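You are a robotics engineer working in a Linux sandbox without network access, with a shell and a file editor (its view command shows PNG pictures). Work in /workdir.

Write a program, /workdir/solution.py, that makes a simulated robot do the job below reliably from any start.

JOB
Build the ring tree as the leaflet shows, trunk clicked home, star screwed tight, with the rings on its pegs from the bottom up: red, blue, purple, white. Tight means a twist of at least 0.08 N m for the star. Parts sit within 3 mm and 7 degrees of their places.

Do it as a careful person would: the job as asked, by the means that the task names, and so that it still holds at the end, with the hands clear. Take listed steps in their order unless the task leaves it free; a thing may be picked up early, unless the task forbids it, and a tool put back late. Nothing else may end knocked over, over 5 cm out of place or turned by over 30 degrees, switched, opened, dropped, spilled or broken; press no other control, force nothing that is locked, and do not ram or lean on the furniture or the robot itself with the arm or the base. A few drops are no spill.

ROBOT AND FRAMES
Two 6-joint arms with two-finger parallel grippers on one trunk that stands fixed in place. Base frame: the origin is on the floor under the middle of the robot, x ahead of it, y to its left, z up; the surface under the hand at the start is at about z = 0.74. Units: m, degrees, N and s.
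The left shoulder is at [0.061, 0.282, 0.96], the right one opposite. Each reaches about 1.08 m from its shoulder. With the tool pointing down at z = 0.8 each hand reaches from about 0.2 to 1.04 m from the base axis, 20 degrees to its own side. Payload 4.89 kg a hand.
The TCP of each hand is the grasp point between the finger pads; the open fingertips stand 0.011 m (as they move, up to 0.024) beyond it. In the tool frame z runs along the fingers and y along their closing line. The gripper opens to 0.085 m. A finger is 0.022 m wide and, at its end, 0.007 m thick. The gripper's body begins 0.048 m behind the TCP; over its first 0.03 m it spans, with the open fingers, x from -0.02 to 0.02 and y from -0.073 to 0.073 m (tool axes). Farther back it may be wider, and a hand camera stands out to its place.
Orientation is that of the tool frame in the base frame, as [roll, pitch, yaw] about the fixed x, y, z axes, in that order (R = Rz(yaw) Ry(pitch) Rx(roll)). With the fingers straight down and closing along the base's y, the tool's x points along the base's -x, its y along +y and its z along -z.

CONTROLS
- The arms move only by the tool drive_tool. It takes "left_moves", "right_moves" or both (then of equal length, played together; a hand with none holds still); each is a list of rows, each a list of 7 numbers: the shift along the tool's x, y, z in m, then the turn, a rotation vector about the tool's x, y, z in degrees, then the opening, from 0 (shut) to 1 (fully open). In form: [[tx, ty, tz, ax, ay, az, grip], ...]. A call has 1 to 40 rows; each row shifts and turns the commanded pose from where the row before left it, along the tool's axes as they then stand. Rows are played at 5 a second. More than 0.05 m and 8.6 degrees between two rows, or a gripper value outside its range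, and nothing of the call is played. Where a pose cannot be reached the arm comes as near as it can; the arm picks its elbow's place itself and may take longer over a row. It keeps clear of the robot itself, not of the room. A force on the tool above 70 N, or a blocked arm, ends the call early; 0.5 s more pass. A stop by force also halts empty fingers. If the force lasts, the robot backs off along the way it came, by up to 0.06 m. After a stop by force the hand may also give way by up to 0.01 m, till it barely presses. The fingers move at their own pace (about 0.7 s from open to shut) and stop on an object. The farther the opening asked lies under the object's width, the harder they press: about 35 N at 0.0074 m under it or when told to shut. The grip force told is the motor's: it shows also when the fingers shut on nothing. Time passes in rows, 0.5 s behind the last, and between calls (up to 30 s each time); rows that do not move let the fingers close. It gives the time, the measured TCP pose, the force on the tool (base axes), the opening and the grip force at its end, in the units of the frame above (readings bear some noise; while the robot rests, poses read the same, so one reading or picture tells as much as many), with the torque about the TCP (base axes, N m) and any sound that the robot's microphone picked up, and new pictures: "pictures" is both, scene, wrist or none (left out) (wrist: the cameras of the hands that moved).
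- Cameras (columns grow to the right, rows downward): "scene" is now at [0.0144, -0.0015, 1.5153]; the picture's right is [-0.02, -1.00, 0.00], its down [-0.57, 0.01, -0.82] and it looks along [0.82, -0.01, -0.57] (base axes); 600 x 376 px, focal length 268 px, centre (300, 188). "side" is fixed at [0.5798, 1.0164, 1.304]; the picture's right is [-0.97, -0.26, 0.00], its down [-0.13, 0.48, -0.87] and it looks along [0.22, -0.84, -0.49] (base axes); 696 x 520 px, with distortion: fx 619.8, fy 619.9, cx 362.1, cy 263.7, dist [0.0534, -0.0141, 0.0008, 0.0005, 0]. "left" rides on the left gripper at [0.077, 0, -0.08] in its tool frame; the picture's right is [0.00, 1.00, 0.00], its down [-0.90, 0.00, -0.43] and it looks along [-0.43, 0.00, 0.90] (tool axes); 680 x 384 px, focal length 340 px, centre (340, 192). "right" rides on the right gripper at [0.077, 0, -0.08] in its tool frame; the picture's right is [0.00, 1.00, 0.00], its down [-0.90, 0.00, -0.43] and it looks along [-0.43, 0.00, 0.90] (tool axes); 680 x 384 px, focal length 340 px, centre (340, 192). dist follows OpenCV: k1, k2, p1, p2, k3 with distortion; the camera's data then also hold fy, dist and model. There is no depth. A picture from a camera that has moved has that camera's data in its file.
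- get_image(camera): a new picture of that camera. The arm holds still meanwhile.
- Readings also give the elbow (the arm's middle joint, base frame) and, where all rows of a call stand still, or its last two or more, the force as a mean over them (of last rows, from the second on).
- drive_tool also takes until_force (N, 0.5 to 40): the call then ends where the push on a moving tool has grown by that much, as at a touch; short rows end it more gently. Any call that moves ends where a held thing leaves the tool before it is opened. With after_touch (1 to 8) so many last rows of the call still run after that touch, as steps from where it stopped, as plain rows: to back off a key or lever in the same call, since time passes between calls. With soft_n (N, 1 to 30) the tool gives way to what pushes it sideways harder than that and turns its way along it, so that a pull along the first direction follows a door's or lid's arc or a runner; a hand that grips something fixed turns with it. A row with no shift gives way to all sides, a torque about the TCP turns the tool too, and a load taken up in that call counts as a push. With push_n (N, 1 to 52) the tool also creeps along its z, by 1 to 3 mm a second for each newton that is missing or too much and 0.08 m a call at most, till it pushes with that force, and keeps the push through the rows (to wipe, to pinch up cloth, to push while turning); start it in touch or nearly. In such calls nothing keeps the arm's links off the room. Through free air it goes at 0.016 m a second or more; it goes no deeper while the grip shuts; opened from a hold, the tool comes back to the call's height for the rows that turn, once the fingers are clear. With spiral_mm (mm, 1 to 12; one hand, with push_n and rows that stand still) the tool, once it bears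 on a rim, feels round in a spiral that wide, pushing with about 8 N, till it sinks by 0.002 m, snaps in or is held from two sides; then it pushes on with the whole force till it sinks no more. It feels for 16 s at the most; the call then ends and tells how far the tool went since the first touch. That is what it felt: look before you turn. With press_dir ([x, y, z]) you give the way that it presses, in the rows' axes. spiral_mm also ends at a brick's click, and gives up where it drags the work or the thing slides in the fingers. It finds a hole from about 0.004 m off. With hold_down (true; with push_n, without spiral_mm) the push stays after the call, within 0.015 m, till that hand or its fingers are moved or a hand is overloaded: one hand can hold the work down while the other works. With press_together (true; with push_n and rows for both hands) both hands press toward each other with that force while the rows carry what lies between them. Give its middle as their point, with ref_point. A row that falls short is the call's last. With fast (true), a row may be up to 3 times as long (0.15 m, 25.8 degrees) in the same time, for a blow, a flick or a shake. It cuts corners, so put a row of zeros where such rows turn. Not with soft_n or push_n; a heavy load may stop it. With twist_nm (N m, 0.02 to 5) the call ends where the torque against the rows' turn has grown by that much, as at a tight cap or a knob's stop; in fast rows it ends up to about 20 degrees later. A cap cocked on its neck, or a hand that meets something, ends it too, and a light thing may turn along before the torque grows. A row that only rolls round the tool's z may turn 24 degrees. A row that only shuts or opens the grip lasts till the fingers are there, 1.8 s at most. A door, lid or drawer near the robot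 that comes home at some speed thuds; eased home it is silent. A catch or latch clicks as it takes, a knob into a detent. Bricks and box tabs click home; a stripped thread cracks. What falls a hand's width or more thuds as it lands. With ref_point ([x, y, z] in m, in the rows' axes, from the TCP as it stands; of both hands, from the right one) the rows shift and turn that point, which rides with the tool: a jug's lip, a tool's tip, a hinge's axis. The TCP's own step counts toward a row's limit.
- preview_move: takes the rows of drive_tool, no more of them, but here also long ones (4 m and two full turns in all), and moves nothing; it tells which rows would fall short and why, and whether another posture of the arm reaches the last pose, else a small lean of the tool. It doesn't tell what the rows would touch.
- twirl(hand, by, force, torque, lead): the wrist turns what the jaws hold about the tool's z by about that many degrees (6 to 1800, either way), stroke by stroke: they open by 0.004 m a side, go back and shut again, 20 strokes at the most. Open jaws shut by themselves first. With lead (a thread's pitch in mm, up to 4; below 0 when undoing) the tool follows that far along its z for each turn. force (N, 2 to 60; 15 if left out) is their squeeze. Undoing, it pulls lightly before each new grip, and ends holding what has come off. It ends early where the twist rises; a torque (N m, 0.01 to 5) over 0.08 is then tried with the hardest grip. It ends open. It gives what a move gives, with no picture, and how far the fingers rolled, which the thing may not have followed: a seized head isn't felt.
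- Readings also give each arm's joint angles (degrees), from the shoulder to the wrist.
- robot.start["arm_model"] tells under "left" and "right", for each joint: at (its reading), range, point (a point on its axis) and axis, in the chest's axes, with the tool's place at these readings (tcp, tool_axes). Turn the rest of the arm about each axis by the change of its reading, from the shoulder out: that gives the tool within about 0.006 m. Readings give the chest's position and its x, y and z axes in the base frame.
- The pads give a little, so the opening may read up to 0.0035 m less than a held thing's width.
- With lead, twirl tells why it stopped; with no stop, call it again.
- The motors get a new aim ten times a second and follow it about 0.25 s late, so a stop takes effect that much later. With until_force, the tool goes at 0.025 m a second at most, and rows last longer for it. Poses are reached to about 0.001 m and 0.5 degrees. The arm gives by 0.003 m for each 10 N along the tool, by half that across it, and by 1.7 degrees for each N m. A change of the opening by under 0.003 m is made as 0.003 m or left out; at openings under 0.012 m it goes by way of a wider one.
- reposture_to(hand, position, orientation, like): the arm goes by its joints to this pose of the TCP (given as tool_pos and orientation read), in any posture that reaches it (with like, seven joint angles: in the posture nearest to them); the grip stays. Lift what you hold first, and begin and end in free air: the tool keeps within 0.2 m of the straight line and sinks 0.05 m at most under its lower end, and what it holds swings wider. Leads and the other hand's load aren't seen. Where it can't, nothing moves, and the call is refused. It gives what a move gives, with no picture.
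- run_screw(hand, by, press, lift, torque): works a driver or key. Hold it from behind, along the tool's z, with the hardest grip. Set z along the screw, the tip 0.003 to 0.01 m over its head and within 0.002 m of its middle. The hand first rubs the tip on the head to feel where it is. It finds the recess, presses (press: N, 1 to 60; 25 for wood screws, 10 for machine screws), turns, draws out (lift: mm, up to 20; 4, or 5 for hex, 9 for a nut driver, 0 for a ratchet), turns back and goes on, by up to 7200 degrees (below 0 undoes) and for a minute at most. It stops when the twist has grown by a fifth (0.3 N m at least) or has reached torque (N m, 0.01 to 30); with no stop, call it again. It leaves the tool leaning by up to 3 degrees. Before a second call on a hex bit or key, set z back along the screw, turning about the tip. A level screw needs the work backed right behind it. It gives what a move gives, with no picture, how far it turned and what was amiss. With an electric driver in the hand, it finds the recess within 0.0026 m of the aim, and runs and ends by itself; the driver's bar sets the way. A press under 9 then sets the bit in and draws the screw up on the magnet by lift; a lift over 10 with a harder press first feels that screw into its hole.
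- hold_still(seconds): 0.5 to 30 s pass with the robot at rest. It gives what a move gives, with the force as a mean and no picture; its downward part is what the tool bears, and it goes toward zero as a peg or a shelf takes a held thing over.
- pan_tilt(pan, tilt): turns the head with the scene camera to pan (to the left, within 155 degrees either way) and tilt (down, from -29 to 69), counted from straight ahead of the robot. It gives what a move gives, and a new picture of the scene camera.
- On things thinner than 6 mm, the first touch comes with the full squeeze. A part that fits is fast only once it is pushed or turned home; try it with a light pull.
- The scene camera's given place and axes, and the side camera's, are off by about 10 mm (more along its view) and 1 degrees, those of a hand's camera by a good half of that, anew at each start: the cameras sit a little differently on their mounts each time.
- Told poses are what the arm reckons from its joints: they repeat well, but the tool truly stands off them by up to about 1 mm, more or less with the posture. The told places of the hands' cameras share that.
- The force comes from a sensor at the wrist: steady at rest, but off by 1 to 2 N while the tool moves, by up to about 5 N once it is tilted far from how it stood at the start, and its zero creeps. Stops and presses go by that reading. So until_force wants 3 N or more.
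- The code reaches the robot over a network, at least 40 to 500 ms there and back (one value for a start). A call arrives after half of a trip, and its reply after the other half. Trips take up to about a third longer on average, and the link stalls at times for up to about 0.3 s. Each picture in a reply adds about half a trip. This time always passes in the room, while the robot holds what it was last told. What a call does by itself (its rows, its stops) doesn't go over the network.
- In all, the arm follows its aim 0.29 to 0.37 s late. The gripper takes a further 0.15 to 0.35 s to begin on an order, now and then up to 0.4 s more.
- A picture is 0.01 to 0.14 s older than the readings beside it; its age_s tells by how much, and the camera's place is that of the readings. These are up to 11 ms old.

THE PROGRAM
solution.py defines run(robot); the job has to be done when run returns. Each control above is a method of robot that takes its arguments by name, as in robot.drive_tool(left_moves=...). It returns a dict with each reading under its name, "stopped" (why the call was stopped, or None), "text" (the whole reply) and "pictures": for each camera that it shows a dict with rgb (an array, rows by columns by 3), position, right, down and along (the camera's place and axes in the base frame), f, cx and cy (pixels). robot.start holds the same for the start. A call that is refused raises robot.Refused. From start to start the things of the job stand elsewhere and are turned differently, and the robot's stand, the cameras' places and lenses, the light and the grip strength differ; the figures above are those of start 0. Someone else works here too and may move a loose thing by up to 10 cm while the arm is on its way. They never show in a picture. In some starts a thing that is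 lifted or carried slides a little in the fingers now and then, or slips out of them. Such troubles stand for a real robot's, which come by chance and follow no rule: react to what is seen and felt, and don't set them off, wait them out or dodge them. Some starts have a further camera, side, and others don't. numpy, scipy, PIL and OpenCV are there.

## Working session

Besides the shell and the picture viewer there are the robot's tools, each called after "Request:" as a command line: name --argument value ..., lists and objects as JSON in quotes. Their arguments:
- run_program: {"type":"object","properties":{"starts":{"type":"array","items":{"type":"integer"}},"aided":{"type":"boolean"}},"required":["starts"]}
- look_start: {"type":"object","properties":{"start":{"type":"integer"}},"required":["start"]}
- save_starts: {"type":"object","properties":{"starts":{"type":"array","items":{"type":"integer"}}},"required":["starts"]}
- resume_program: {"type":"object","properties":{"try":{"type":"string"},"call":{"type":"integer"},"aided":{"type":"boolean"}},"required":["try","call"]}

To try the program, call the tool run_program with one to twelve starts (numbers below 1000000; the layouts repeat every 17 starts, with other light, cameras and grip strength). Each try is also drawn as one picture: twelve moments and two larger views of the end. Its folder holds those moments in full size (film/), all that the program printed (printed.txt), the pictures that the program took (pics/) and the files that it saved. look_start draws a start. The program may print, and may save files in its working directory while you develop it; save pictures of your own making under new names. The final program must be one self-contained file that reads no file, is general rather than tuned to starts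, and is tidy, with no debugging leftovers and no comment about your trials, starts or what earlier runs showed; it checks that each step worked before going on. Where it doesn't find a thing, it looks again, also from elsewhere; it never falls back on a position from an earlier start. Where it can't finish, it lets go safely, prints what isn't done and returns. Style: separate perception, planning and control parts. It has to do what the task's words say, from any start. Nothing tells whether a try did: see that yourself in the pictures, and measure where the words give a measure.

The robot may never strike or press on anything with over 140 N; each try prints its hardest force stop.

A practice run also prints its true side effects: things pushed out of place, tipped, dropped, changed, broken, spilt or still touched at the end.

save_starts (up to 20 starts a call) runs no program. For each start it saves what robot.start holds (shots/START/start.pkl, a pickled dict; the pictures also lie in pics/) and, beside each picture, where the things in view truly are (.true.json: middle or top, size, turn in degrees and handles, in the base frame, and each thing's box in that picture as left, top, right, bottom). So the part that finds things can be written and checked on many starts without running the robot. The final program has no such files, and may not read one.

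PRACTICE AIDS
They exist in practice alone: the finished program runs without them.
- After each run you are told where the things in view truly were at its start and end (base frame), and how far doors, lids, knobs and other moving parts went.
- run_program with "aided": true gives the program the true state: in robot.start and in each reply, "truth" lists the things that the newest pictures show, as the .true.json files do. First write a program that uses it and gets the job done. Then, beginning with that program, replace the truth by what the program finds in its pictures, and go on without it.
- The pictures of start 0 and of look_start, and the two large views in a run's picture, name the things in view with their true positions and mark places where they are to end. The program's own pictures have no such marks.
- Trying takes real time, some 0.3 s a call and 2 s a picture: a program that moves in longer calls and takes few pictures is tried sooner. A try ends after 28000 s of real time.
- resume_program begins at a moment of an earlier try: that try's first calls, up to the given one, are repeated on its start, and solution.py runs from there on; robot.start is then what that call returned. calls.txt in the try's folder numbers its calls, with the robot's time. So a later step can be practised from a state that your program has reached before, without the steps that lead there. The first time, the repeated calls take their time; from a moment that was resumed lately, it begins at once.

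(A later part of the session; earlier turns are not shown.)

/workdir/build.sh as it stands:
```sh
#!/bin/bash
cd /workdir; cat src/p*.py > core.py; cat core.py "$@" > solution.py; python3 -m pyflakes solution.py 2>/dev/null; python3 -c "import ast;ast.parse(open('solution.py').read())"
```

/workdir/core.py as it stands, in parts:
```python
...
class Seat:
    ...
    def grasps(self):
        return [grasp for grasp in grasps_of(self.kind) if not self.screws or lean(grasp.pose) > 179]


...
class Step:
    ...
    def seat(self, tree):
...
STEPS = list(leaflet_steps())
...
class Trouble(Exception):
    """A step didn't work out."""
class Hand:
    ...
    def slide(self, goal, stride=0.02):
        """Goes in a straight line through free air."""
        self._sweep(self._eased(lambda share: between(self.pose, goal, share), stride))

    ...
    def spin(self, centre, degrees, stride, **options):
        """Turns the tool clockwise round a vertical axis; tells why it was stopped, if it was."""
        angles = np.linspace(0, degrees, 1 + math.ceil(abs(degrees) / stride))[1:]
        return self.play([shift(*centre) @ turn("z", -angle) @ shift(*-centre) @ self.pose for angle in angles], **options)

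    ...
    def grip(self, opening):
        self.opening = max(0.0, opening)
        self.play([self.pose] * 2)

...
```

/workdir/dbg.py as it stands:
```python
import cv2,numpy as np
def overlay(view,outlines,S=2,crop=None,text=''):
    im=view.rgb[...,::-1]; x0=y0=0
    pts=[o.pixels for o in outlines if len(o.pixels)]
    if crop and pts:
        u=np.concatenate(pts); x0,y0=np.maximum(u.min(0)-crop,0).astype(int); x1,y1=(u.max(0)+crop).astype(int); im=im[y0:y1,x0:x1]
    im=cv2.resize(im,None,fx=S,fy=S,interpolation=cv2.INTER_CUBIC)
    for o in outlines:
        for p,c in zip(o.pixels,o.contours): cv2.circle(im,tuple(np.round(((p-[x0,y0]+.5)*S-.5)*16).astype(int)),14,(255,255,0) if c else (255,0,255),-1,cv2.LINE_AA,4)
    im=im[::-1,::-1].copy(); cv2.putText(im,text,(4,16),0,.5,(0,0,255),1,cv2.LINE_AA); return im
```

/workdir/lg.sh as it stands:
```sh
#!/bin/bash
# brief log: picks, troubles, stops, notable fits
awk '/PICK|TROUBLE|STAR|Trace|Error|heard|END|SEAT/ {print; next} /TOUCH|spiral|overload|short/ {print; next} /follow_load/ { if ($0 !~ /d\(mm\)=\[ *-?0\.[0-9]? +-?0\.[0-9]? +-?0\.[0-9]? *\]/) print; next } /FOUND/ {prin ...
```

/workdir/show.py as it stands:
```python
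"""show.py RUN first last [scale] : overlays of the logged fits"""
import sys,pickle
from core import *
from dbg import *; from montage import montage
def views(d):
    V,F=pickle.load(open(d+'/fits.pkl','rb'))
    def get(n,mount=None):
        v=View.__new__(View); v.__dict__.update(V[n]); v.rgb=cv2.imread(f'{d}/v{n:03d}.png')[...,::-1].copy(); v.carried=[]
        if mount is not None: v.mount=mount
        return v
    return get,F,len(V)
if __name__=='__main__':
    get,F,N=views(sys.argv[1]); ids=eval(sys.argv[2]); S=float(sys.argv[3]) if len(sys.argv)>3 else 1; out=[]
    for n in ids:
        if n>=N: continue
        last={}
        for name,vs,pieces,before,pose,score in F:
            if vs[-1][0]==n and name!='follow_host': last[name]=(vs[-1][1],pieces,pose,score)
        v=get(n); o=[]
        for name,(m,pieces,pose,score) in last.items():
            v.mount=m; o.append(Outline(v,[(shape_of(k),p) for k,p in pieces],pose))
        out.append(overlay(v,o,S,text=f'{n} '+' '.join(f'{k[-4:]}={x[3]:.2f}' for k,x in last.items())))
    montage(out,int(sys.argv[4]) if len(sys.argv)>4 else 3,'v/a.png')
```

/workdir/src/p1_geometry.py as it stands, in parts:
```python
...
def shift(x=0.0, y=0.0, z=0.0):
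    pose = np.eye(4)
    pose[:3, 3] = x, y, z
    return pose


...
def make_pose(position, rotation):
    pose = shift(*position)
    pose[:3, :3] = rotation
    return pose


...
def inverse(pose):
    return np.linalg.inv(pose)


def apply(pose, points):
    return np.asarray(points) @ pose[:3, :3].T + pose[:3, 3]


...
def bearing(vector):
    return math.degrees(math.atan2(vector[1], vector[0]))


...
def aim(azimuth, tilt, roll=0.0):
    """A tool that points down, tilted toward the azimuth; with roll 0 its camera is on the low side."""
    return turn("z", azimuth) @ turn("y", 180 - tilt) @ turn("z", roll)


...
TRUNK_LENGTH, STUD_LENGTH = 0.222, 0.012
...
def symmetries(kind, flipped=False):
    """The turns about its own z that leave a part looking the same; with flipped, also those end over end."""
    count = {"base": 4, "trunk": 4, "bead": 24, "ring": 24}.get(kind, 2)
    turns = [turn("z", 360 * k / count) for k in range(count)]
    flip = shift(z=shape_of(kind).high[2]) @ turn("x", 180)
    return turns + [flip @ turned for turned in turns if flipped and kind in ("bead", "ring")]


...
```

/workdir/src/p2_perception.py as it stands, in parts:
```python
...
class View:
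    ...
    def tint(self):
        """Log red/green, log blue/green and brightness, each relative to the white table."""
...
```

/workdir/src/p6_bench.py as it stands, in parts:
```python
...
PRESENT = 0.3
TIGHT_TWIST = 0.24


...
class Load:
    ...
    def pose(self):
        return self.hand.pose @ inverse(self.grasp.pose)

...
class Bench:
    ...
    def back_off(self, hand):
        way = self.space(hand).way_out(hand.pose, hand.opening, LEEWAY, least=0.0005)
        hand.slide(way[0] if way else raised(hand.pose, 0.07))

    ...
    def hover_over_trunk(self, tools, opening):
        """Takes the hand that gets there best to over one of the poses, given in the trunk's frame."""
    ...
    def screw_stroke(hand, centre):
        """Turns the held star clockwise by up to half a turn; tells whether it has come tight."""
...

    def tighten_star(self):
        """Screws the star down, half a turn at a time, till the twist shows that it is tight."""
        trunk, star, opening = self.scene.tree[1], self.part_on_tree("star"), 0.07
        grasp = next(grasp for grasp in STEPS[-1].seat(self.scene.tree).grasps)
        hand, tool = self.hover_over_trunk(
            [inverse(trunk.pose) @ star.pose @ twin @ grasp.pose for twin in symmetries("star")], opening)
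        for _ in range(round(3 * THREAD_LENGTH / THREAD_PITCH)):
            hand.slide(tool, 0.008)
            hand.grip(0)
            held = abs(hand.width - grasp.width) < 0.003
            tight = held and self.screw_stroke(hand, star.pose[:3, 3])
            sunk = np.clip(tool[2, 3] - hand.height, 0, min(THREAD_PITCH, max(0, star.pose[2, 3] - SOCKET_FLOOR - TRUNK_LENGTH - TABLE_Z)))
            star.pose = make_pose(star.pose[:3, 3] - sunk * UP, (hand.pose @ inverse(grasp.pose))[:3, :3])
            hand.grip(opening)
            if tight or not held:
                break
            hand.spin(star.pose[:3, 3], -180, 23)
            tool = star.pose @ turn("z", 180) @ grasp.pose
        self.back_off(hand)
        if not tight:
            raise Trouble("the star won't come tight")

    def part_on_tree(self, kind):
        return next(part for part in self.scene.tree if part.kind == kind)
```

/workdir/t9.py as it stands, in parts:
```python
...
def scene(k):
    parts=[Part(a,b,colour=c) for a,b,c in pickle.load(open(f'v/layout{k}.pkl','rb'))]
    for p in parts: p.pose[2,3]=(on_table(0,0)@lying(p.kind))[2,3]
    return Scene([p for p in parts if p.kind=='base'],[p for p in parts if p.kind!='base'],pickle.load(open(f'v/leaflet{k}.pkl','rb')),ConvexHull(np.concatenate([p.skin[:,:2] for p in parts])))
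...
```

```bash
cd /workdir && python3 - <<'EOF'
p='src/p6_bench.py'
s=open(p).read()
i=s.index("    def tighten_star(self):")
s=s[:i]+'''    def tighten_star(self):
        """Screws the star down, half a turn at a time, till the twist shows that it is tight."""
        trunk, star = self.scene.tree[1], next(part for part in self.scene.tree if part.kind == "star")
        grasp, opening = STEPS[-1].seat(self.scene.tree).grasps[0], 0.07
        hand, tool = self.hover_over_trunk(
            [inverse(trunk.pose) @ star.pose @ twin @ grasp.pose for twin in symmetries("star")], opening)
        centre, tight = tool[:3, 3], False
        try:
            for _ in range(MOST_STROKES):
                hand.slide(tool, 0.008)
                hand.grip(0)
                if abs(hand.width - grasp.width) > 0.003:
                    raise Trouble("the fingers missed the star")
                tight = self.screw_stroke(hand, centre)
                star.pose = make_pose(star.pose[:3, 3], (hand.pose @ inverse(grasp.pose))[:3, :3])
                if tight:
                    star.pose[:3, 3] = apply(trunk.pose, (0, 0, TRUNK_LENGTH + 0.001))
                    return
                hand.grip(opening)
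                hand.pose = hand.measured_pose
                hand.spin(centre, -180, 23)
                tool = shift(*centre) @ aim(bearing(-hand.pose[:3, 0]), 0)
            raise Trouble("the star won't come tight")
        finally:
            hand.grip(opening)
            self.back_off(hand)
'''
s=s.replace("centre, tight = tool[:3, 3], False","centre = tool[:3, 3]")
s=s.replace("TIGHT_TWIST = 0.24\n","TIGHT_TWIST, MOST_STROKES = 0.24, 20\n")
open(p,'w').write(s)
EOF
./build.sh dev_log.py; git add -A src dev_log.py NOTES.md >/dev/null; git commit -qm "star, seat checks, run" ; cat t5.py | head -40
```

```text
import pickle,time,sys,glob,json
from core import *
from dbg import *; from montage import montage
np.set_printoptions(precision=4,suppress=True,linewidth=160)
def load(d):
    out={'left':[],'right':[]}
    for s,dd in pickle.load(open(d+'/views.pkl','rb')):
        v=View.__new__(View); v.__dict__.update(dd); out[s].append(v)
    return out
def truth(k):
    T={}
    for f in glob.glob(f'shots/{k}/pics/*.true.json'):
        j=json.load(open(f)); j=j['things'] if isinstance(j,dict) else j
        for t in j:
            c=[v for kk,v in t.items() if kk.startswith('middle') or kk in ('position','pos','centre','center')]
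            if c: T[(t['name'],tuple(np.round(c[0],3)))]=np.array(c[0])
    return T
WANT={'base':1,'trunk':1,'bead':5,'ring':8,'star':1,**{k:1 for k in BOUGH_LENGTHS}}
if __name__=='__main__':
  for d in sys.argv[1:]:
    k=int(d.split('start')[1])%17; V=load(d); t=time.time(); note=''
    for s,vs in V.items():
        calibrate_on_fingers(vs)
        seen=[(v,f[0].pose) for v in vs for f in [sightings(v,['base'])] if f]
        if seen:
            m,fit=calibrate_on_base(*map(list,zip(*seen)))
            for v in vs: v.mount=m
        note+=f' {s}:{len(seen)}'
    views=V['left']+V['right']; t1=time.time()-t
    parts=find_parts(views,WANT); rings=[p for p in parts if p.kind=='ring']; name_colours(rings,RING_COLOURS*2)
    miss={k2:n-sum(p.kind==k2 for p in parts) for k2,n in WANT.items()}
    errs=[]
    for (n,_),m in truth(k).items():
        p=min(parts,key=lambda p:np.linalg.norm(p.middle[:2]-m[:2])); e=np.linalg.norm(p.middle[:2]-m[:2]); errs.append(e)
        if e>.006 or p.name not in n: print('  BAD',n,m,p.name,p.middle,p.colour_votes)
    print(d,note,'t %.1f %.1f'%(t1,time.time()-t),'missing',{a:b for a,b in miss.items() if b},'maxerr %.4f'%max(errs),'low',[(p.kind,round(float(p.score),2)) for p in sorted(parts,key=lambda p:p.score)[:3]],'margin',sorted(round(r.colour_votes[RING_COLOURS.index(r.colour)]/(r.colour_votes.sum()+1),2).item() for r in rings)[:3])
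    pickle.dump([(p.kind,p.pose,p.colour) for p in parts],open(f'v/layout{k}.pkl','wb'))
    montage([overlay(v,[Outline(v,alone(p.kind),p.pose) for p in parts],1.4) for v in views],2,f'v/s{k}.png')
bash: git: command not found
bash: git: command not found
```

Request:
run_program --starts '[17,19,20,21]' --aided true

```text
start 17: the program ran to its end; ended at 2101 s after 822 calls; force stops 0; side effects: rt star was dropped, not set down; picture: runs/018_start17/film.png
truly, at the start (base frame, m): tree base middle [0.78, 0.178, 0.765], turned -85.0 degrees; wooden bead middle [0.911, 0.078, 0.753], turned -81.0 degrees; longest bough middle [0.747, 0.473, 0.757], turned 63.0 degrees; red ring middle [0.845, -0.06, 0.745], turned 49.0 degrees; red ring middle [0.834, 0.014, 0.745], turned -19.0 degrees; wooden bead middle [0.741, -0.111, 0.753], turned -74.0 degrees; long bough middle [0.94, 0.244, 0.757], turned 62.0 degrees; blue ring middle [0.649, 0.047, 0.745], turned 132.0 degrees; blue ring middle [0.923, -0.11, 0.745], turned -24.0 degrees; wooden bead middle [0.657, 0.146, 0.753], turned 13.0 degrees; medium bough middle [0.607, 0.441, 0.757], turned -108.0 degrees; purple ring middle [0.593, 0.113, 0.745], turned 79.0 degrees; purple ring middle [0.701, -0.312, 0.745], turned -128.0 degrees; wooden bead middle [0.751, -0.041, 0.753], turned 137.0 degrees; short bough middle [0.892, 0.45, 0.757], turned 104.0 degrees; white ring middle [0.805, -0.112, 0.745], turned -6.0 degrees
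truly, at the end (base frame, m): tree base middle [0.78, 0.178, 0.765], turned -85.0 degrees; wooden bead middle [0.779, 0.178, 0.841], turned -71.0 degrees; longest bough middle [0.78, 0.178, 0.833], turned -87.0 degrees; red ring middle [0.786, 0.081, 0.833], turned 53.0 degrees; red ring middle [0.775, 0.276, 0.833], turned -80.0 degrees; wooden bead middle [0.78, 0.178, 0.917], turned -58.0 degrees; long bough middle [0.78, 0.178, 0.871], turned 5.0 degrees; blue ring middle [0.703, 0.173, 0.871], turned 133.0 degrees; blue ring middle [0.857, 0.184, 0.871], turned -103.0 degrees; wooden bead middle [0.78, 0.178, 0.803], turned 12.0 degrees; medium bough middle [0.78, 0.178, 0.909], turned 93.0 degrees; purple ring middle [0.783, 0.121, 0.909], turned -76.0 degrees; purple ring middle [0.778, 0.235, 0.909], turned -118.0 degrees; wooden bead middle [0.781, 0.178, 0.879], turned 147.0 degrees; short bough middle [0.78, 0.178, 0.947], turned -175.0 degrees; white ring middle [0.743, 0.174, 0.947], turned 14.0 degrees
Stopped because the star isn't where it was. Not done: star on the trunk

start 19: the program ran to its end; ended at 1310 s after 558 calls; force stops 0; side effects: none; picture: runs/018_start19/film.png
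truly, at the start (base frame, m): tree base middle [0.876, 0.196, 0.765], turned -117.0 degrees; wooden bead middle [0.642, 0.171, 0.753], turned 175.0 degrees; longest bough middle [0.7, 0.49, 0.757], turned -90.0 degrees; red ring middle [0.614, 0.045, 0.745], turned -154.0 degrees; red ring middle [0.587, 0.115, 0.745], turned -27.0 degrees; wooden bead middle [0.957, -0.035, 0.753], turned 109.0 degrees; long bough middle [0.898, 0.408, 0.757], turned -99.0 degrees; blue ring middle [0.809, -0.256, 0.745], turned -111.0 degrees; blue ring middle [0.691, 0.233, 0.745], turned 69.0 degrees; wooden bead middle [0.716, 0.004, 0.753], turned -118.0 degrees; medium bough middle [0.597, 0.549, 0.757], turned -45.0 degrees; purple ring middle [0.635, -0.126, 0.745], turned -36.0 degrees; purple ring middle [0.535, -0.196, 0.745], turned 4.0 degrees; wooden bead middle [0.697, 0.085, 0.753], turned -153.0 degrees; short bough middle [0.797, 0.399, 0.757], turned 76.0 degrees; white ring middle [0.918, 0.068, 0.745], turned 14.0 degrees
truly, at the end (base frame, m): tree base middle [0.825, 0.227, 0.765], turned -118.0 degrees; wooden bead middle [0.824, 0.227, 0.803], turned 175.0 degrees; longest bough middle [0.824, 0.226, 0.833], turned -119.0 degrees; red ring middle [0.776, 0.139, 0.833], turned -155.0 degrees; red ring middle [0.87, 0.312, 0.833], turned -32.0 degrees; wooden bead middle [0.825, 0.227, 0.917], turned 123.0 degrees; long bough middle [0.825, 0.226, 0.871], turned -29.0 degrees; blue ring middle [0.892, 0.187, 0.871], turned -31.0 degrees; blue ring middle [0.757, 0.263, 0.871], turned 92.0 degrees; wooden bead middle [0.824, 0.226, 0.841], turned -95.0 degrees; medium bough middle [0.825, 0.226, 0.909], turned 61.0 degrees; purple ring middle [0.797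, 0.176, 0.909], turned 32.0 degrees; purple ring middle [0.852, 0.276, 0.909], turned 75.0 degrees; wooden bead middle [0.824, 0.227, 0.879], turned -134.0 degrees; short bough middle [0.825, 0.226, 0.947], turned -28.0 degrees; white ring middle [0.793, 0.244, 0.947], turned 1.0 degrees
The ring tree is built, its trunk clicked home and its star tight.

start 20: the program ran to its end; ended at 1514 s after 615 calls; force stops 0; side effects: none; picture: runs/018_start20/film.png
truly, at the start (base frame, m): tree base middle [0.848, 0.237, 0.765], turned 137.0 degrees; wooden bead middle [0.715, 0.023, 0.753], turned -99.0 degrees; longest bough middle [0.63, 0.535, 0.757], turned 35.0 degrees; red ring middle [0.94, 0.02, 0.745], turned -104.0 degrees; red ring middle [0.697, 0.141, 0.745], turned -33.0 degrees; wooden bead middle [0.649, -0.155, 0.753], turned -52.0 degrees; long bough middle [0.793, 0.456, 0.757], turned -95.0 degrees; blue ring middle [0.81, -0.008, 0.745], turned -134.0 degrees; blue ring middle [0.917, 0.093, 0.745], turned 143.0 degrees; wooden bead middle [0.52, 0.127, 0.753], turned -24.0 degrees; medium bough middle [0.636, 0.312, 0.757], turned 104.0 degrees; purple ring middle [0.76, -0.07, 0.745], turned 60.0 degrees; purple ring middle [0.816, 0.102, 0.745], turned 122.0 degrees; wooden bead middle [0.793, 0.046, 0.753], turned -139.0 degrees; short bough middle [0.906, 0.552, 0.757], turned -60.0 degrees; white ring middle [0.708, 0.188, 0.745], turned 151.0 degrees
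truly, at the end (base frame, m): tree base middle [0.848, 0.237, 0.765], turned 137.0 degrees; wooden bead middle [0.847, 0.237, 0.841], turned -88.0 degrees; longest bough middle [0.847, 0.237, 0.833], turned 47.0 degrees; red ring middle [0.78, 0.166, 0.833], turned -103.0 degrees; red ring middle [0.913, 0.308, 0.833], turned -75.0 degrees; wooden bead middle [0.848, 0.237, 0.955], turned -33.0 degrees; long bough middle [0.848, 0.237, 0.871], turned 136.0 degrees; blue ring middle [0.903, 0.184, 0.871], turned -133.0 degrees; blue ring middle [0.791, 0.291, 0.871], turned 143.0 degrees; wooden bead middle [0.847, 0.237, 0.879], turned 3.0 degrees; medium bough middle [0.848, 0.237, 0.909], turned -134.0 degrees; purple ring middle [0.886, 0.279, 0.909], turned 106.0 degrees; purple ring middle [0.806, 0.196, 0.909], turned 168.0 degrees; wooden bead middle [0.847, 0.238, 0.803], turned -127.0 degrees; short bough middle [0.848, 0.238, 0.947], turned -43.0 degrees; white ring middle [0.875, 0.212, 0.947], turned 124.0 degrees
The ring tree is built, its trunk clicked home and its star tight.

start 21: the program ran to its end; ended at 901 s after 313 calls; force stops 0; side effects: none; picture: runs/018_start21/film.png
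truly, at the start (base frame, m): tree base middle [0.723, 0.181, 0.765], turned 136.0 degrees; wooden bead middle [0.74, -0.099, 0.753], turned -78.0 degrees; longest bough middle [0.687, 0.444, 0.757], turned -87.0 degrees; red ring middle [0.749, 0.003, 0.745], turned -75.0 degrees; red ring middle [0.836, 0.011, 0.745], turned 29.0 degrees; wooden bead middle [0.66, -0.089, 0.753], turned -126.0 degrees; long bough middle [0.917, 0.48, 0.757], turned 90.0 degrees; blue ring middle [0.887, 0.03, 0.745], turned 130.0 degrees; blue ring middle [0.948, -0.081, 0.745], turned 17.0 degrees; wooden bead middle [0.909, -0.2, 0.753], turned -102.0 degrees; medium bough middle [0.565, 0.189, 0.757], turned 105.0 degrees; purple ring middle [0.585, 0.073, 0.745], turned 87.0 degrees; purple ring middle [0.671, -0.25, 0.745], turned -160.0 degrees; wooden bead middle [0.592, -0.119, 0.753], turned 82.0 degrees; short bough middle [0.784, 0.466, 0.757], turned -82.0 degrees; white ring middle [0.923, 0.143, 0.745], turned 175.0 degrees
truly, at the end (base frame, m): tree base middle [0.723, 0.181, 0.765], turned 136.0 degrees; wooden bead middle [0.74, -0.099, 0.753], turned -78.0 degrees; longest bough middle [0.687, 0.444, 0.757], turned -87.0 degrees; red ring middle [0.749, 0.003, 0.745], turned -75.0 degrees; red ring middle [0.836, 0.011, 0.745], turned 29.0 degrees; wooden bead middle [0.723, 0.182, 0.803], turned -105.0 degrees; long bough middle [0.917, 0.48, 0.757], turned 90.0 degrees; blue ring middle [0.887, 0.03, 0.745], turned 130.0 degrees; blue ring middle [0.948, -0.081, 0.745], turned 17.0 degrees; wooden bead middle [0.909, -0.2, 0.753], turned -102.0 degrees; medium bough middle [0.565, 0.189, 0.757], turned 105.0 degrees; purple ring middle [0.585, 0.073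, 0.745], turned 87.0 degrees; purple ring middle [0.671, -0.25, 0.745], turned -160.0 degrees; wooden bead middle [0.592, -0.119, 0.753], turned 82.0 degrees; short bough middle [0.784, 0.466, 0.757], turned -82.0 degrees; white ring middle [0.923, 0.143, 0.745], turned 175.0 degrees
Stopped because the longest bough isn't where it was. Not done: longest bough on the trunk; red ring on the longest bough; red ring on the longest bough; bead on the trunk; long bough on the trunk; blue ring on the long bough; blue ring on the long bough; bead on the trunk; medium bough on the trunk; purple ring on the medium bough; purple ring on the medium bough; bead on the trunk; short bough on the trunk; white ring on the short bough; white ring on the short bough; bead on the trunk; top bough on the trunk; star on the trunk
```

```bash
cd /workdir; tail -1 runs/018_start*/log.txt; ./lg.sh 018_start21 | tail -40; grep -n "locate" runs/018_start21/log.txt | tail -8
```

```text
 230.5 play r 24 {6.0} stop: row 11: TOUCH off [ 0.1 0.2 95.7] z 0.1752 F [2.2 1.5 2.1] w 0.0296 
 232.1 play r 15 {6.0} stop: row 3: TOUCH off [-0. -0. 82.1] z 0.1616 F [2. 1.1 2.2] w 0.0296 
 233.4 play r 14 {6.0} stop: row 2: TOUCH off [ 0.2 0.3 79. ] z 0.1585 F [2.1 1. 2.5] w 0.0296 
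 242.1 PICK longest bough [0.688 0.443] left tilt 40 cam low at [-0.008 0. 0.027] cost 0.9 to trunk call 89
 254.8 TROUBLE the longest bough isn't where it was
 284.0 FOUND v [33, 34, 35, 36, 37, 38, 39, 40] 18 long bough 0.918 0.479 s0.80; bead 0.739 -0.100 s0.79; bead 0.908 -0.201 s0.78; star 0.839 -0.095 s
 284.0 PICK longest bough [0.688 0.443] left tilt 40 cam low at [-0.008 0. 0.027] cost 0.9 to trunk call 109
 308.0 TROUBLE the longest bough isn't where it was
 335.2 FOUND v [42, 43, 44, 45, 46, 47, 48, 49] 18 bead 0.908 -0.201 s0.79; bead 0.739 -0.100 s0.78; star 0.840 -0.094 s0.76; short bough 0.785 0.465 
 335.2 PICK longest bough [0.688 0.443] left tilt 40 cam low at [-0.008 0. 0.027] cost 0.9 to trunk call 129
 358.6 TROUBLE the longest bough isn't where it was
 387.1 FOUND v [51, 52, 53, 54, 55, 56, 57, 58] 18 bead 0.908 -0.201 s0.81; star 0.839 -0.094 s0.76; bead 0.739 -0.100 s0.75; long bough 0.917 0.479 s
 387.1 PICK longest bough [0.688 0.443] left tilt 40 cam low at [-0.008 0. 0.027] cost 0.9 to trunk call 149
 411.9 TROUBLE the longest bough isn't where it was
 441.0 FOUND v [60, 61, 62, 63, 64, 65, 66, 67] 18 bead 0.908 -0.201 s0.78; long bough 0.918 0.479 s0.78; bead 0.739 -0.100 s0.77; top bough 0.577 0.3
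 441.0 PICK longest bough [0.688 0.443] left tilt 40 cam low at [-0.008 0. 0.027] cost 0.9 to trunk call 169
 471.2 TROUBLE the longest bough isn't where it was
 498.6 FOUND v [69, 70, 71, 72, 73, 74, 75, 76] 18 bead 0.909 -0.201 s0.79; bead 0.739 -0.100 s0.78; star 0.840 -0.094 s0.77; long bough 0.918 0.479 s
 498.6 PICK longest bough [0.688 0.443] left tilt 40 cam low at [-0.008 0. 0.027] cost 0.9 to trunk call 189
 530.2 TROUBLE the longest bough isn't where it was
 559.0 FOUND v [78, 79, 80, 81, 82, 83, 84, 85] 18 bead 0.908 -0.201 s0.80; bead 0.739 -0.100 s0.74; star 0.839 -0.094 s0.74; long bough 0.918 0.479 s
 559.0 PICK longest bough [0.688 0.443] left tilt 40 cam low at [-0.008 0. 0.027] cost 0.9 to trunk call 209
 590.5 TROUBLE the longest bough isn't where it was
 619.8 FOUND v [87, 88, 89, 90, 91, 92, 93, 94] 18 bead 0.908 -0.201 s0.79; bead 0.739 -0.100 s0.78; long bough 0.918 0.479 s0.77; top bough 0.577 0.3
 619.8 PICK longest bough [0.688 0.443] left tilt 40 cam low at [-0.008 0. 0.027] cost 0.9 to trunk call 229
 654.1 TROUBLE the longest bough isn't where it was
 681.6 FOUND v [96, 97, 98, 99, 100, 101, 102, 103] 18 bead 0.908 -0.201 s0.80; bead 0.739 -0.100 s0.78; star 0.840 -0.094 s0.77; short bough 0.785 0.
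 681.6 PICK longest bough [0.688 0.443] left tilt 40 cam low at [-0.008 0. 0.027] cost 0.9 to trunk call 249
 714.0 TROUBLE the longest bough isn't where it was
 742.6 FOUND v [105, 106, 107, 108, 109, 110, 111, 112] 18 bead 0.908 -0.201 s0.79; star 0.839 -0.094 s0.77; bead 0.739 -0.100 s0.75; short bough 0.78
 742.6 PICK longest bough [0.688 0.443] left tilt 40 cam low at [-0.008 0. 0.027] cost 0.9 to trunk call 269
 773.8 TROUBLE the longest bough isn't where it was
 803.3 FOUND v [114, 115, 116, 117, 118, 119, 120, 121] 18 bead 0.908 -0.200 s0.80; long bough 0.918 0.479 s0.78; star 0.839 -0.095 s0.77; bead 0.739 
 803.3 PICK longest bough [0.688 0.443] left tilt 40 cam low at [-0.008 0. 0.027] cost 0.9 to trunk call 289
 835.2 TROUBLE the longest bough isn't where it was
 862.7 FOUND v [123, 124, 125, 126, 127, 128, 129, 130] 18 bead 0.908 -0.201 s0.82; bead 0.739 -0.100 s0.78; star 0.840 -0.094 s0.75; long bough 0.917
 862.7 PICK longest bough [0.688 0.443] left tilt 40 cam low at [-0.008 0. 0.027] cost 0.9 to trunk call 309
 895.4 TROUBLE the longest bough isn't where it was
 895.4 TROUBLE the longest bough isn't where it was
 900.9 END cpu 317 calls 313
132: 471.2    locate longest bough v [68] sc 0.26 sn 0.44 n 176 d(mm)=[-0.4  0.5  0.1] r=[-0. -0.  0.]
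146: 530.2    locate longest bough v [77] sc 0.25 sn 0.43 n 174 d(mm)=[-0.1 -1.3  0.3] r=[0. 0. 0.]
160: 590.5    locate longest bough v [86] sc 0.24 sn 0.42 n 174 d(mm)=[-0.2 -1.8  0.3] r=[0.  0.  0.1]
174: 654.1    locate longest bough v [95] sc 0.25 sn 0.43 n 176 d(mm)=[-0.7  0.1  0.1] r=[ 0. -0.  0.]
188: 714.0    locate longest bough v [104] sc 0.26 sn 0.44 n 176 d(mm)=[-0.3  0.1  0. ] r=[-0. -0.  0.]
202: 773.8    locate longest bough v [113] sc 0.26 sn 0.45 n 176 d(mm)=[-0.1 -1.5  0.3] r=[0. 0. 0.]
216: 835.2    locate longest bough v [122] sc 0.25 sn 0.44 n 176 d(mm)=[-0.6 -1.3  0.3] r=[0. 0. 0.]
230: 895.4    locate longest bough v [131] sc 0.25 sn 0.44 n 176 d(mm)=[-0.5 -1.6  0.3] r=[0.  0.  0.1]tail: option used in invalid context -- 1
```

View /workdir/runs/018_start19/film.png

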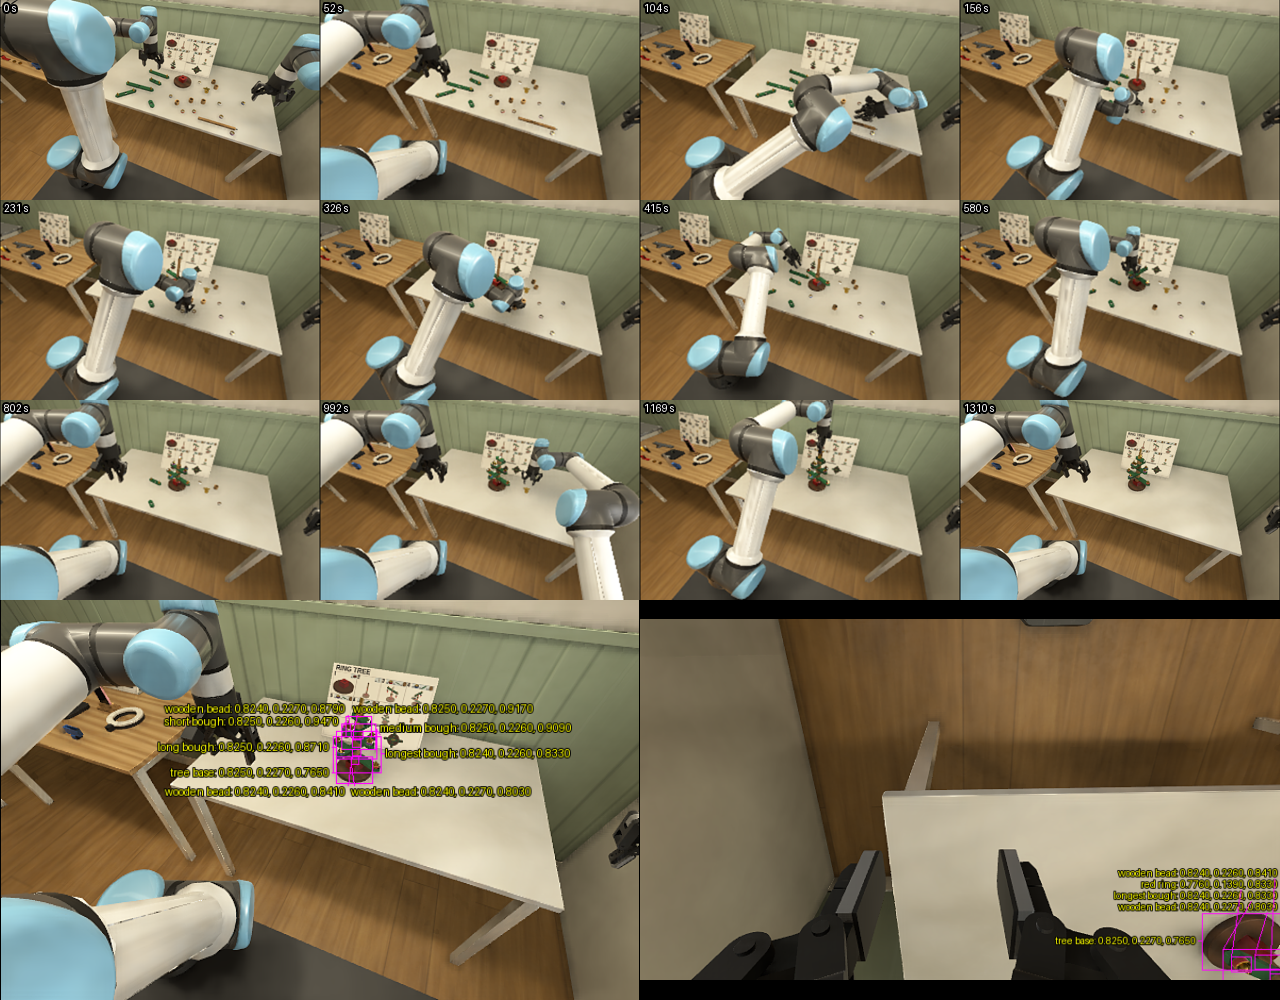

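```bash
cd /workdir && python3 show.py runs/018_start21 "[32,41,29,30]" 1.3 2; for s in 17 19 20; do echo == $s; grep -h "END" runs/018_start$s/log.txt; grep -h TROUBLE runs/018_start$s/log.txt | cut -c1-140; done
```

```text
== 17
2100.7 END cpu 362 calls 822
 163.7 TROUBLE the top of the trunk is out of reach
 336.7 TROUBLE the longest bough won't go down
 641.6 TROUBLE the long bough won't go down
 914.4 TROUBLE a move of the left hand was stopped: stopped in row 13 (left hand): the held thing left the tool; the commanded pose is now t
 929.0 TROUBLE the purple ring isn't on its seat
1023.0 TROUBLE no purple ring was found within reach
1367.4 TROUBLE the top bough won't go down
1441.2 TROUBLE a move of the left hand was stopped: stopped in row 9 (left hand): the held thing left the tool; the commanded pose is now th
1518.4 TROUBLE the top bough won't go down
1659.1 TROUBLE the star isn't where it was
1774.9 TROUBLE the star isn't where it was
1893.6 TROUBLE the star isn't where it was
2018.2 TROUBLE the star isn't where it was
2094.3 TROUBLE the star isn't where it was
== 19
1310.1 END cpu 143 calls 558
 317.1 TROUBLE the bead won't go down
 454.7 TROUBLE the long bough won't go down
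== 20
1513.7 END cpu 170 calls 615
 142.6 TROUBLE the bead isn't between the fingers
 400.1 TROUBLE the bead won't go down
 655.9 TROUBLE the bead won't go down
1076.6 TROUBLE the tree isn't where it was
1240.4 TROUBLE the tree isn't where it was
```

View /workdir/v/a.png

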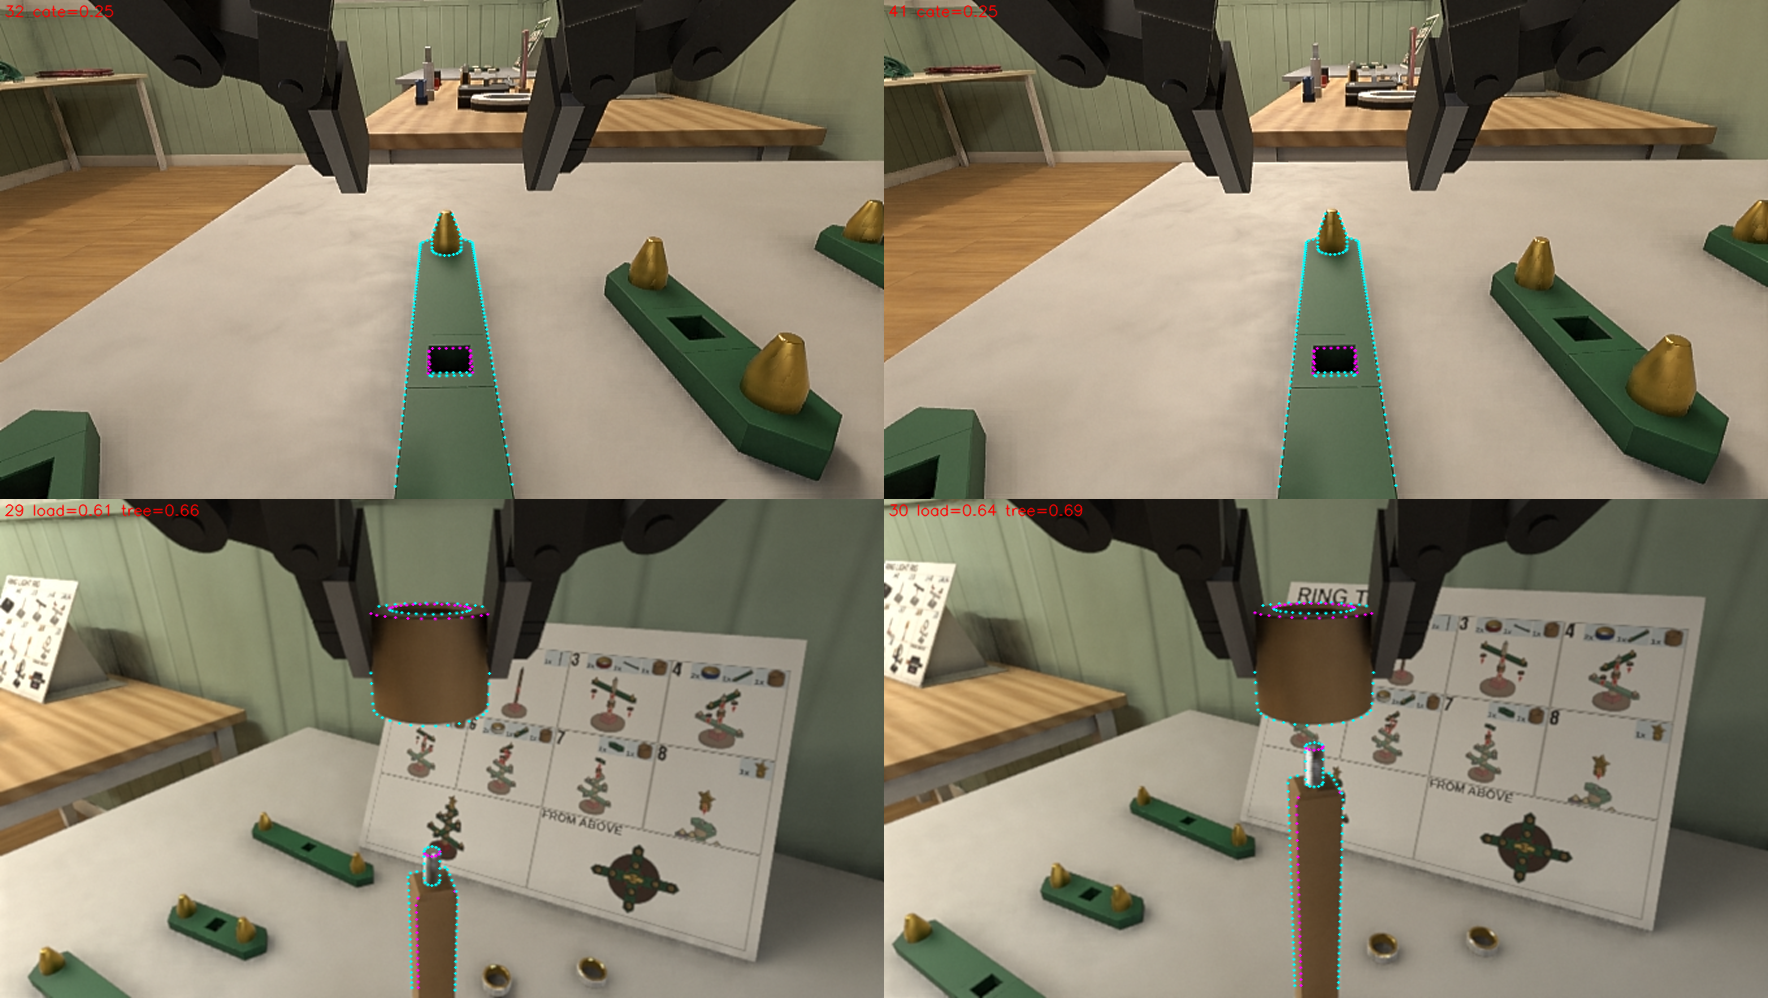

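```bash
cd /workdir && python3 - <<'EOF'
from show import *
np.set_printoptions(precision=2,suppress=True)
get,F,N=views('runs/018_start21')
v=get(32)
for n,(x,y) in dict(top=(345,330),top2=(345,220),other=(500,235),wall=(30,20),wall2=(330,30),table=(200,300)).items(): print(n,v.tint[y,x],v.rgb[y,x])
v=get(29)
for n,(x,y) in dict(top=(45,375),wall=(200,130),wall2=(650,100),wall3=(340,40),table=(200,340),bead=(330,140)).items(): print(n,v.tint[y,x],v.rgb[y,x])
EOF
for s in 19 20; do grep -B14 "won't go down" runs/018_start$s/log.txt | grep -v "follow_tree\|look" | sed 's/{.until_force.: /{/; s/ (left hand)//; s/ (right hand)//; s/   */ /g; s/ Tz.*w / w /' | cut -c1-130; done
```

```text
top [-0.02 -0.01  0.8 ] [164 154 138]
top2 [0.   0.01 1.12] [212 195 175]
other [ 0.22 -0.4   0.65] [158 116  67]
wall [ 0.   -0.06  0.46] [90 83 69]
wall2 [-0.24 -0.14  0.51] [ 85 102  78]
table [ 0.16 -0.3   0.81] [183 143  92]
top [-0.1  -0.09  0.51] [90 95 78]
wall [0.   0.01 0.93] [175 167 153]
wall2 [ 0.   -0.01  1.26] [229 219 197]
wall3 [ 0.22 -0.31  0.41] [95 72 46]
table [-0.1  -0.1   0.56] [ 98 104  84]
bead [-0.03 -0.16  0.37] [52 52 35]
 298.5 follow_load bead v [45] sc 0.75 sn 0.46 n 76 d(mm)=[0. 0. 0.] r=[ 0. -0. 0.]
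 300.6 follow_load bead v [46] sc 0.78 sn 0.47 n 76 d(mm)=[ 0. -0. 0.1] r=[ 0. -0. 0.]
 305.7 play l 18 {6.0} stop: row 18: TOUCH off [ 0.3 -0.3 3. ] z 0.2685 F [1.9 1.3 1.1] w 0.0296 
 307.2 play l 3 {6.0} stop: row 3: TOUCH off [ 0.2 -0.1 3.1] z 0.2686 F [2.1 1.1 0.8] w 0.0296 
 308.4 play l 3 {10.0} stop: None off [ 0.1 -0.3 3.1] z 0.2686 F [4.4 1. 5.9] w 0.0296 
 309.2 play l 1 {10.0} stop: None off [ 0.2 -0.3 3. ] z 0.2685 F [4.5 0.8 6. ] w 0.0296 
 310.1 play l 1 {10.0} stop: None off [ 0.2 -0.3 3. ] z 0.2685 F [4.6 0.9 5.9] w 0.0296 
 310.9 play l 1 {10.0} stop: None off [ 0.3 -0.3 2.9] z 0.2684 F [4.9 0.9 5.6] w 0.0296 
 312.3 play l 21 {10.0} stop: row 2: TOUCH off [ -0.7 -0.2 142.4] z 0.2599 F [1.8 0.9 0.5] w 0.0296 
 313.5 play l 20 {10.0} stop: row 2: TOUCH off [ -0.7 -0.2 142.3] z 0.2598 F [1.5 0.4 0.2] w 0.0296 
 317.1 TROUBLE the bead won't go down
--
 428.8 follow_load long bough v [65] sc -0.01 sn 0.02 n 120 d(mm)=[0. 0. 0.] r=[ 0. 0. -0.]
 431.0 follow_load long bough v [66] sc -0.00 sn 0.03 n 121 d(mm)=[0. 0. 0.] r=[ 0. 0. -0.]
 434.9 play l 18 {6.0} stop: row 13: TOUCH off [ 0.2 -0.1 11. ] z 0.2740 F [2.8 0.4 0.6] w 0.03 
 436.5 play l 10 {6.0} stop: row 5: TOUCH off [ 0.4 -0.1 11. ] z 0.2740 F [1.8 0.2 0. ] w 0.03 
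 438.7 play l 10 {10.0} stop: row 8: TOUCH off [ 0.4 0.2 10.6] z 0.2736 F [ 2.2 0.5 -0.3] w 0.03 
 446.1 play l 5 {'push_n': 10, 'spiral_mm': 4} stop: row 5: it sank and bears again, or is held from two sides off [ 2.4 -1. -6.8]
 447.6 play l 4 {10.0} stop: None off [0. 0. 1.2] z 0.2642 F [1.7 0.5 1.7] w 0.03 
 448.8 play l 18 {10.0} stop: row 2: TOUCH off [ -0.2 0. 121.2] z 0.2622 F [1.8 0.9 0.2] w 0.03 
 450.0 play l 18 {10.0} stop: row 2: TOUCH off [ -0.1 -0.1 121.2] z 0.2622 F [1.5 1. 0.8] w 0.03 
 451.2 play l 18 {14.0} stop: row 2: TOUCH off [ 0.1 0. 119.9] z 0.2609 F [ 0.6 0.9 -1.5] w 0.03 
 454.7 TROUBLE the long bough won't go down
 374.5 presence bead v53 0.55 
 376.6 play l 2 {} stop: None off [1.1 0.4 0.4] z 0.0307 F [0.4 1. 1.4] w 0.0302 
 383.0 follow_load bead v [54] sc 0.72 sn 0.54 n 78 d(mm)=[-0. -0.1 -0.2] r=[-0. -0. 0.]
 385.6 follow_load bead v [55] sc 0.73 sn 0.55 n 78 d(mm)=[-0. -0. -0.] r=[-0. -0. 0.]
 390.8 play l 18 {6.0} stop: None off [-0. 0.2 2.7] z 0.2693 F [0.5 0.6 5.5] w 0.0302 
 392.2 play l 21 {6.0} stop: row 2: TOUCH off [ 0.7 -0. 143.8] z 0.2624 F [1.3 0.4 1.7] w 0.0295 
 393.4 play l 20 {6.0} stop: row 2: TOUCH off [ 0.7 -0. 143.7] z 0.2623 F [1.2 0.5 1.9] w 0.0295 
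 394.8 play l 20 {10.0} stop: row 2: TOUCH off [ 0.8 -0. 143.3] z 0.2619 F [1.2 0.7 1.4] w 0.0295 
 396.3 play l 20 {14.0} stop: row 2: TOUCH off [ 1.3 -0.4 141.7] z 0.2603 F [1.5 0.6 0.2] w 0.0295 
 400.1 TROUBLE the bead won't go down
--
 636.0 follow_load bead v [90] sc 0.74 sn 0.51 n 78 d(mm)=[-0. -0. -0.2] r=[ 0. 0. -0.]
 638.8 follow_load bead v [91] sc 0.79 sn 0.39 n 78 d(mm)=[ 0. -0. 0.1] r=[-0. -0. -0.]
 644.4 play l 18 {6.0} stop: row 18: TOUCH off [ 0.1 -0.4 3.1] z 0.2687 F [0.4 0.7 1.8] w 0.0295 
 645.9 play l 3 {6.0} stop: None off [ 0.2 -0.1 3.2] z 0.2688 F [ 2.5 -0.8 6.4] w 0.0295 
 647.0 play l 1 {6.0} stop: None off [0.3 0. 3.2] z 0.2688 F [ 2.6 -0.8 6.5] w 0.0295 
 648.0 play l 1 {6.0} stop: None off [0.4 0. 3.1] z 0.2687 F [ 2.9 -0.4 6.2] w 0.0295 
 649.1 play l 1 {6.0} stop: None off [0.4 0.1 3.1] z 0.2687 F [ 2.8 -0.4 6.5] w 0.0295 
 650.1 play l 1 {6.0} stop: None off [ 0.3 -0.1 3. ] z 0.2686 F [3.7 1. 6.4] w 0.0295 
 651.2 play l 1 {6.0} stop: None off [ 0.3 -0.1 3. ] z 0.2686 F [3.8 0.6 6.4] w 0.0295 
 652.2 play l 1 {6.0} stop: None off [ 0.3 -0.1 3. ] z 0.2686 F [3.9 0.7 6.5] w 0.0295 
 655.9 TROUBLE the bead won't go down
```

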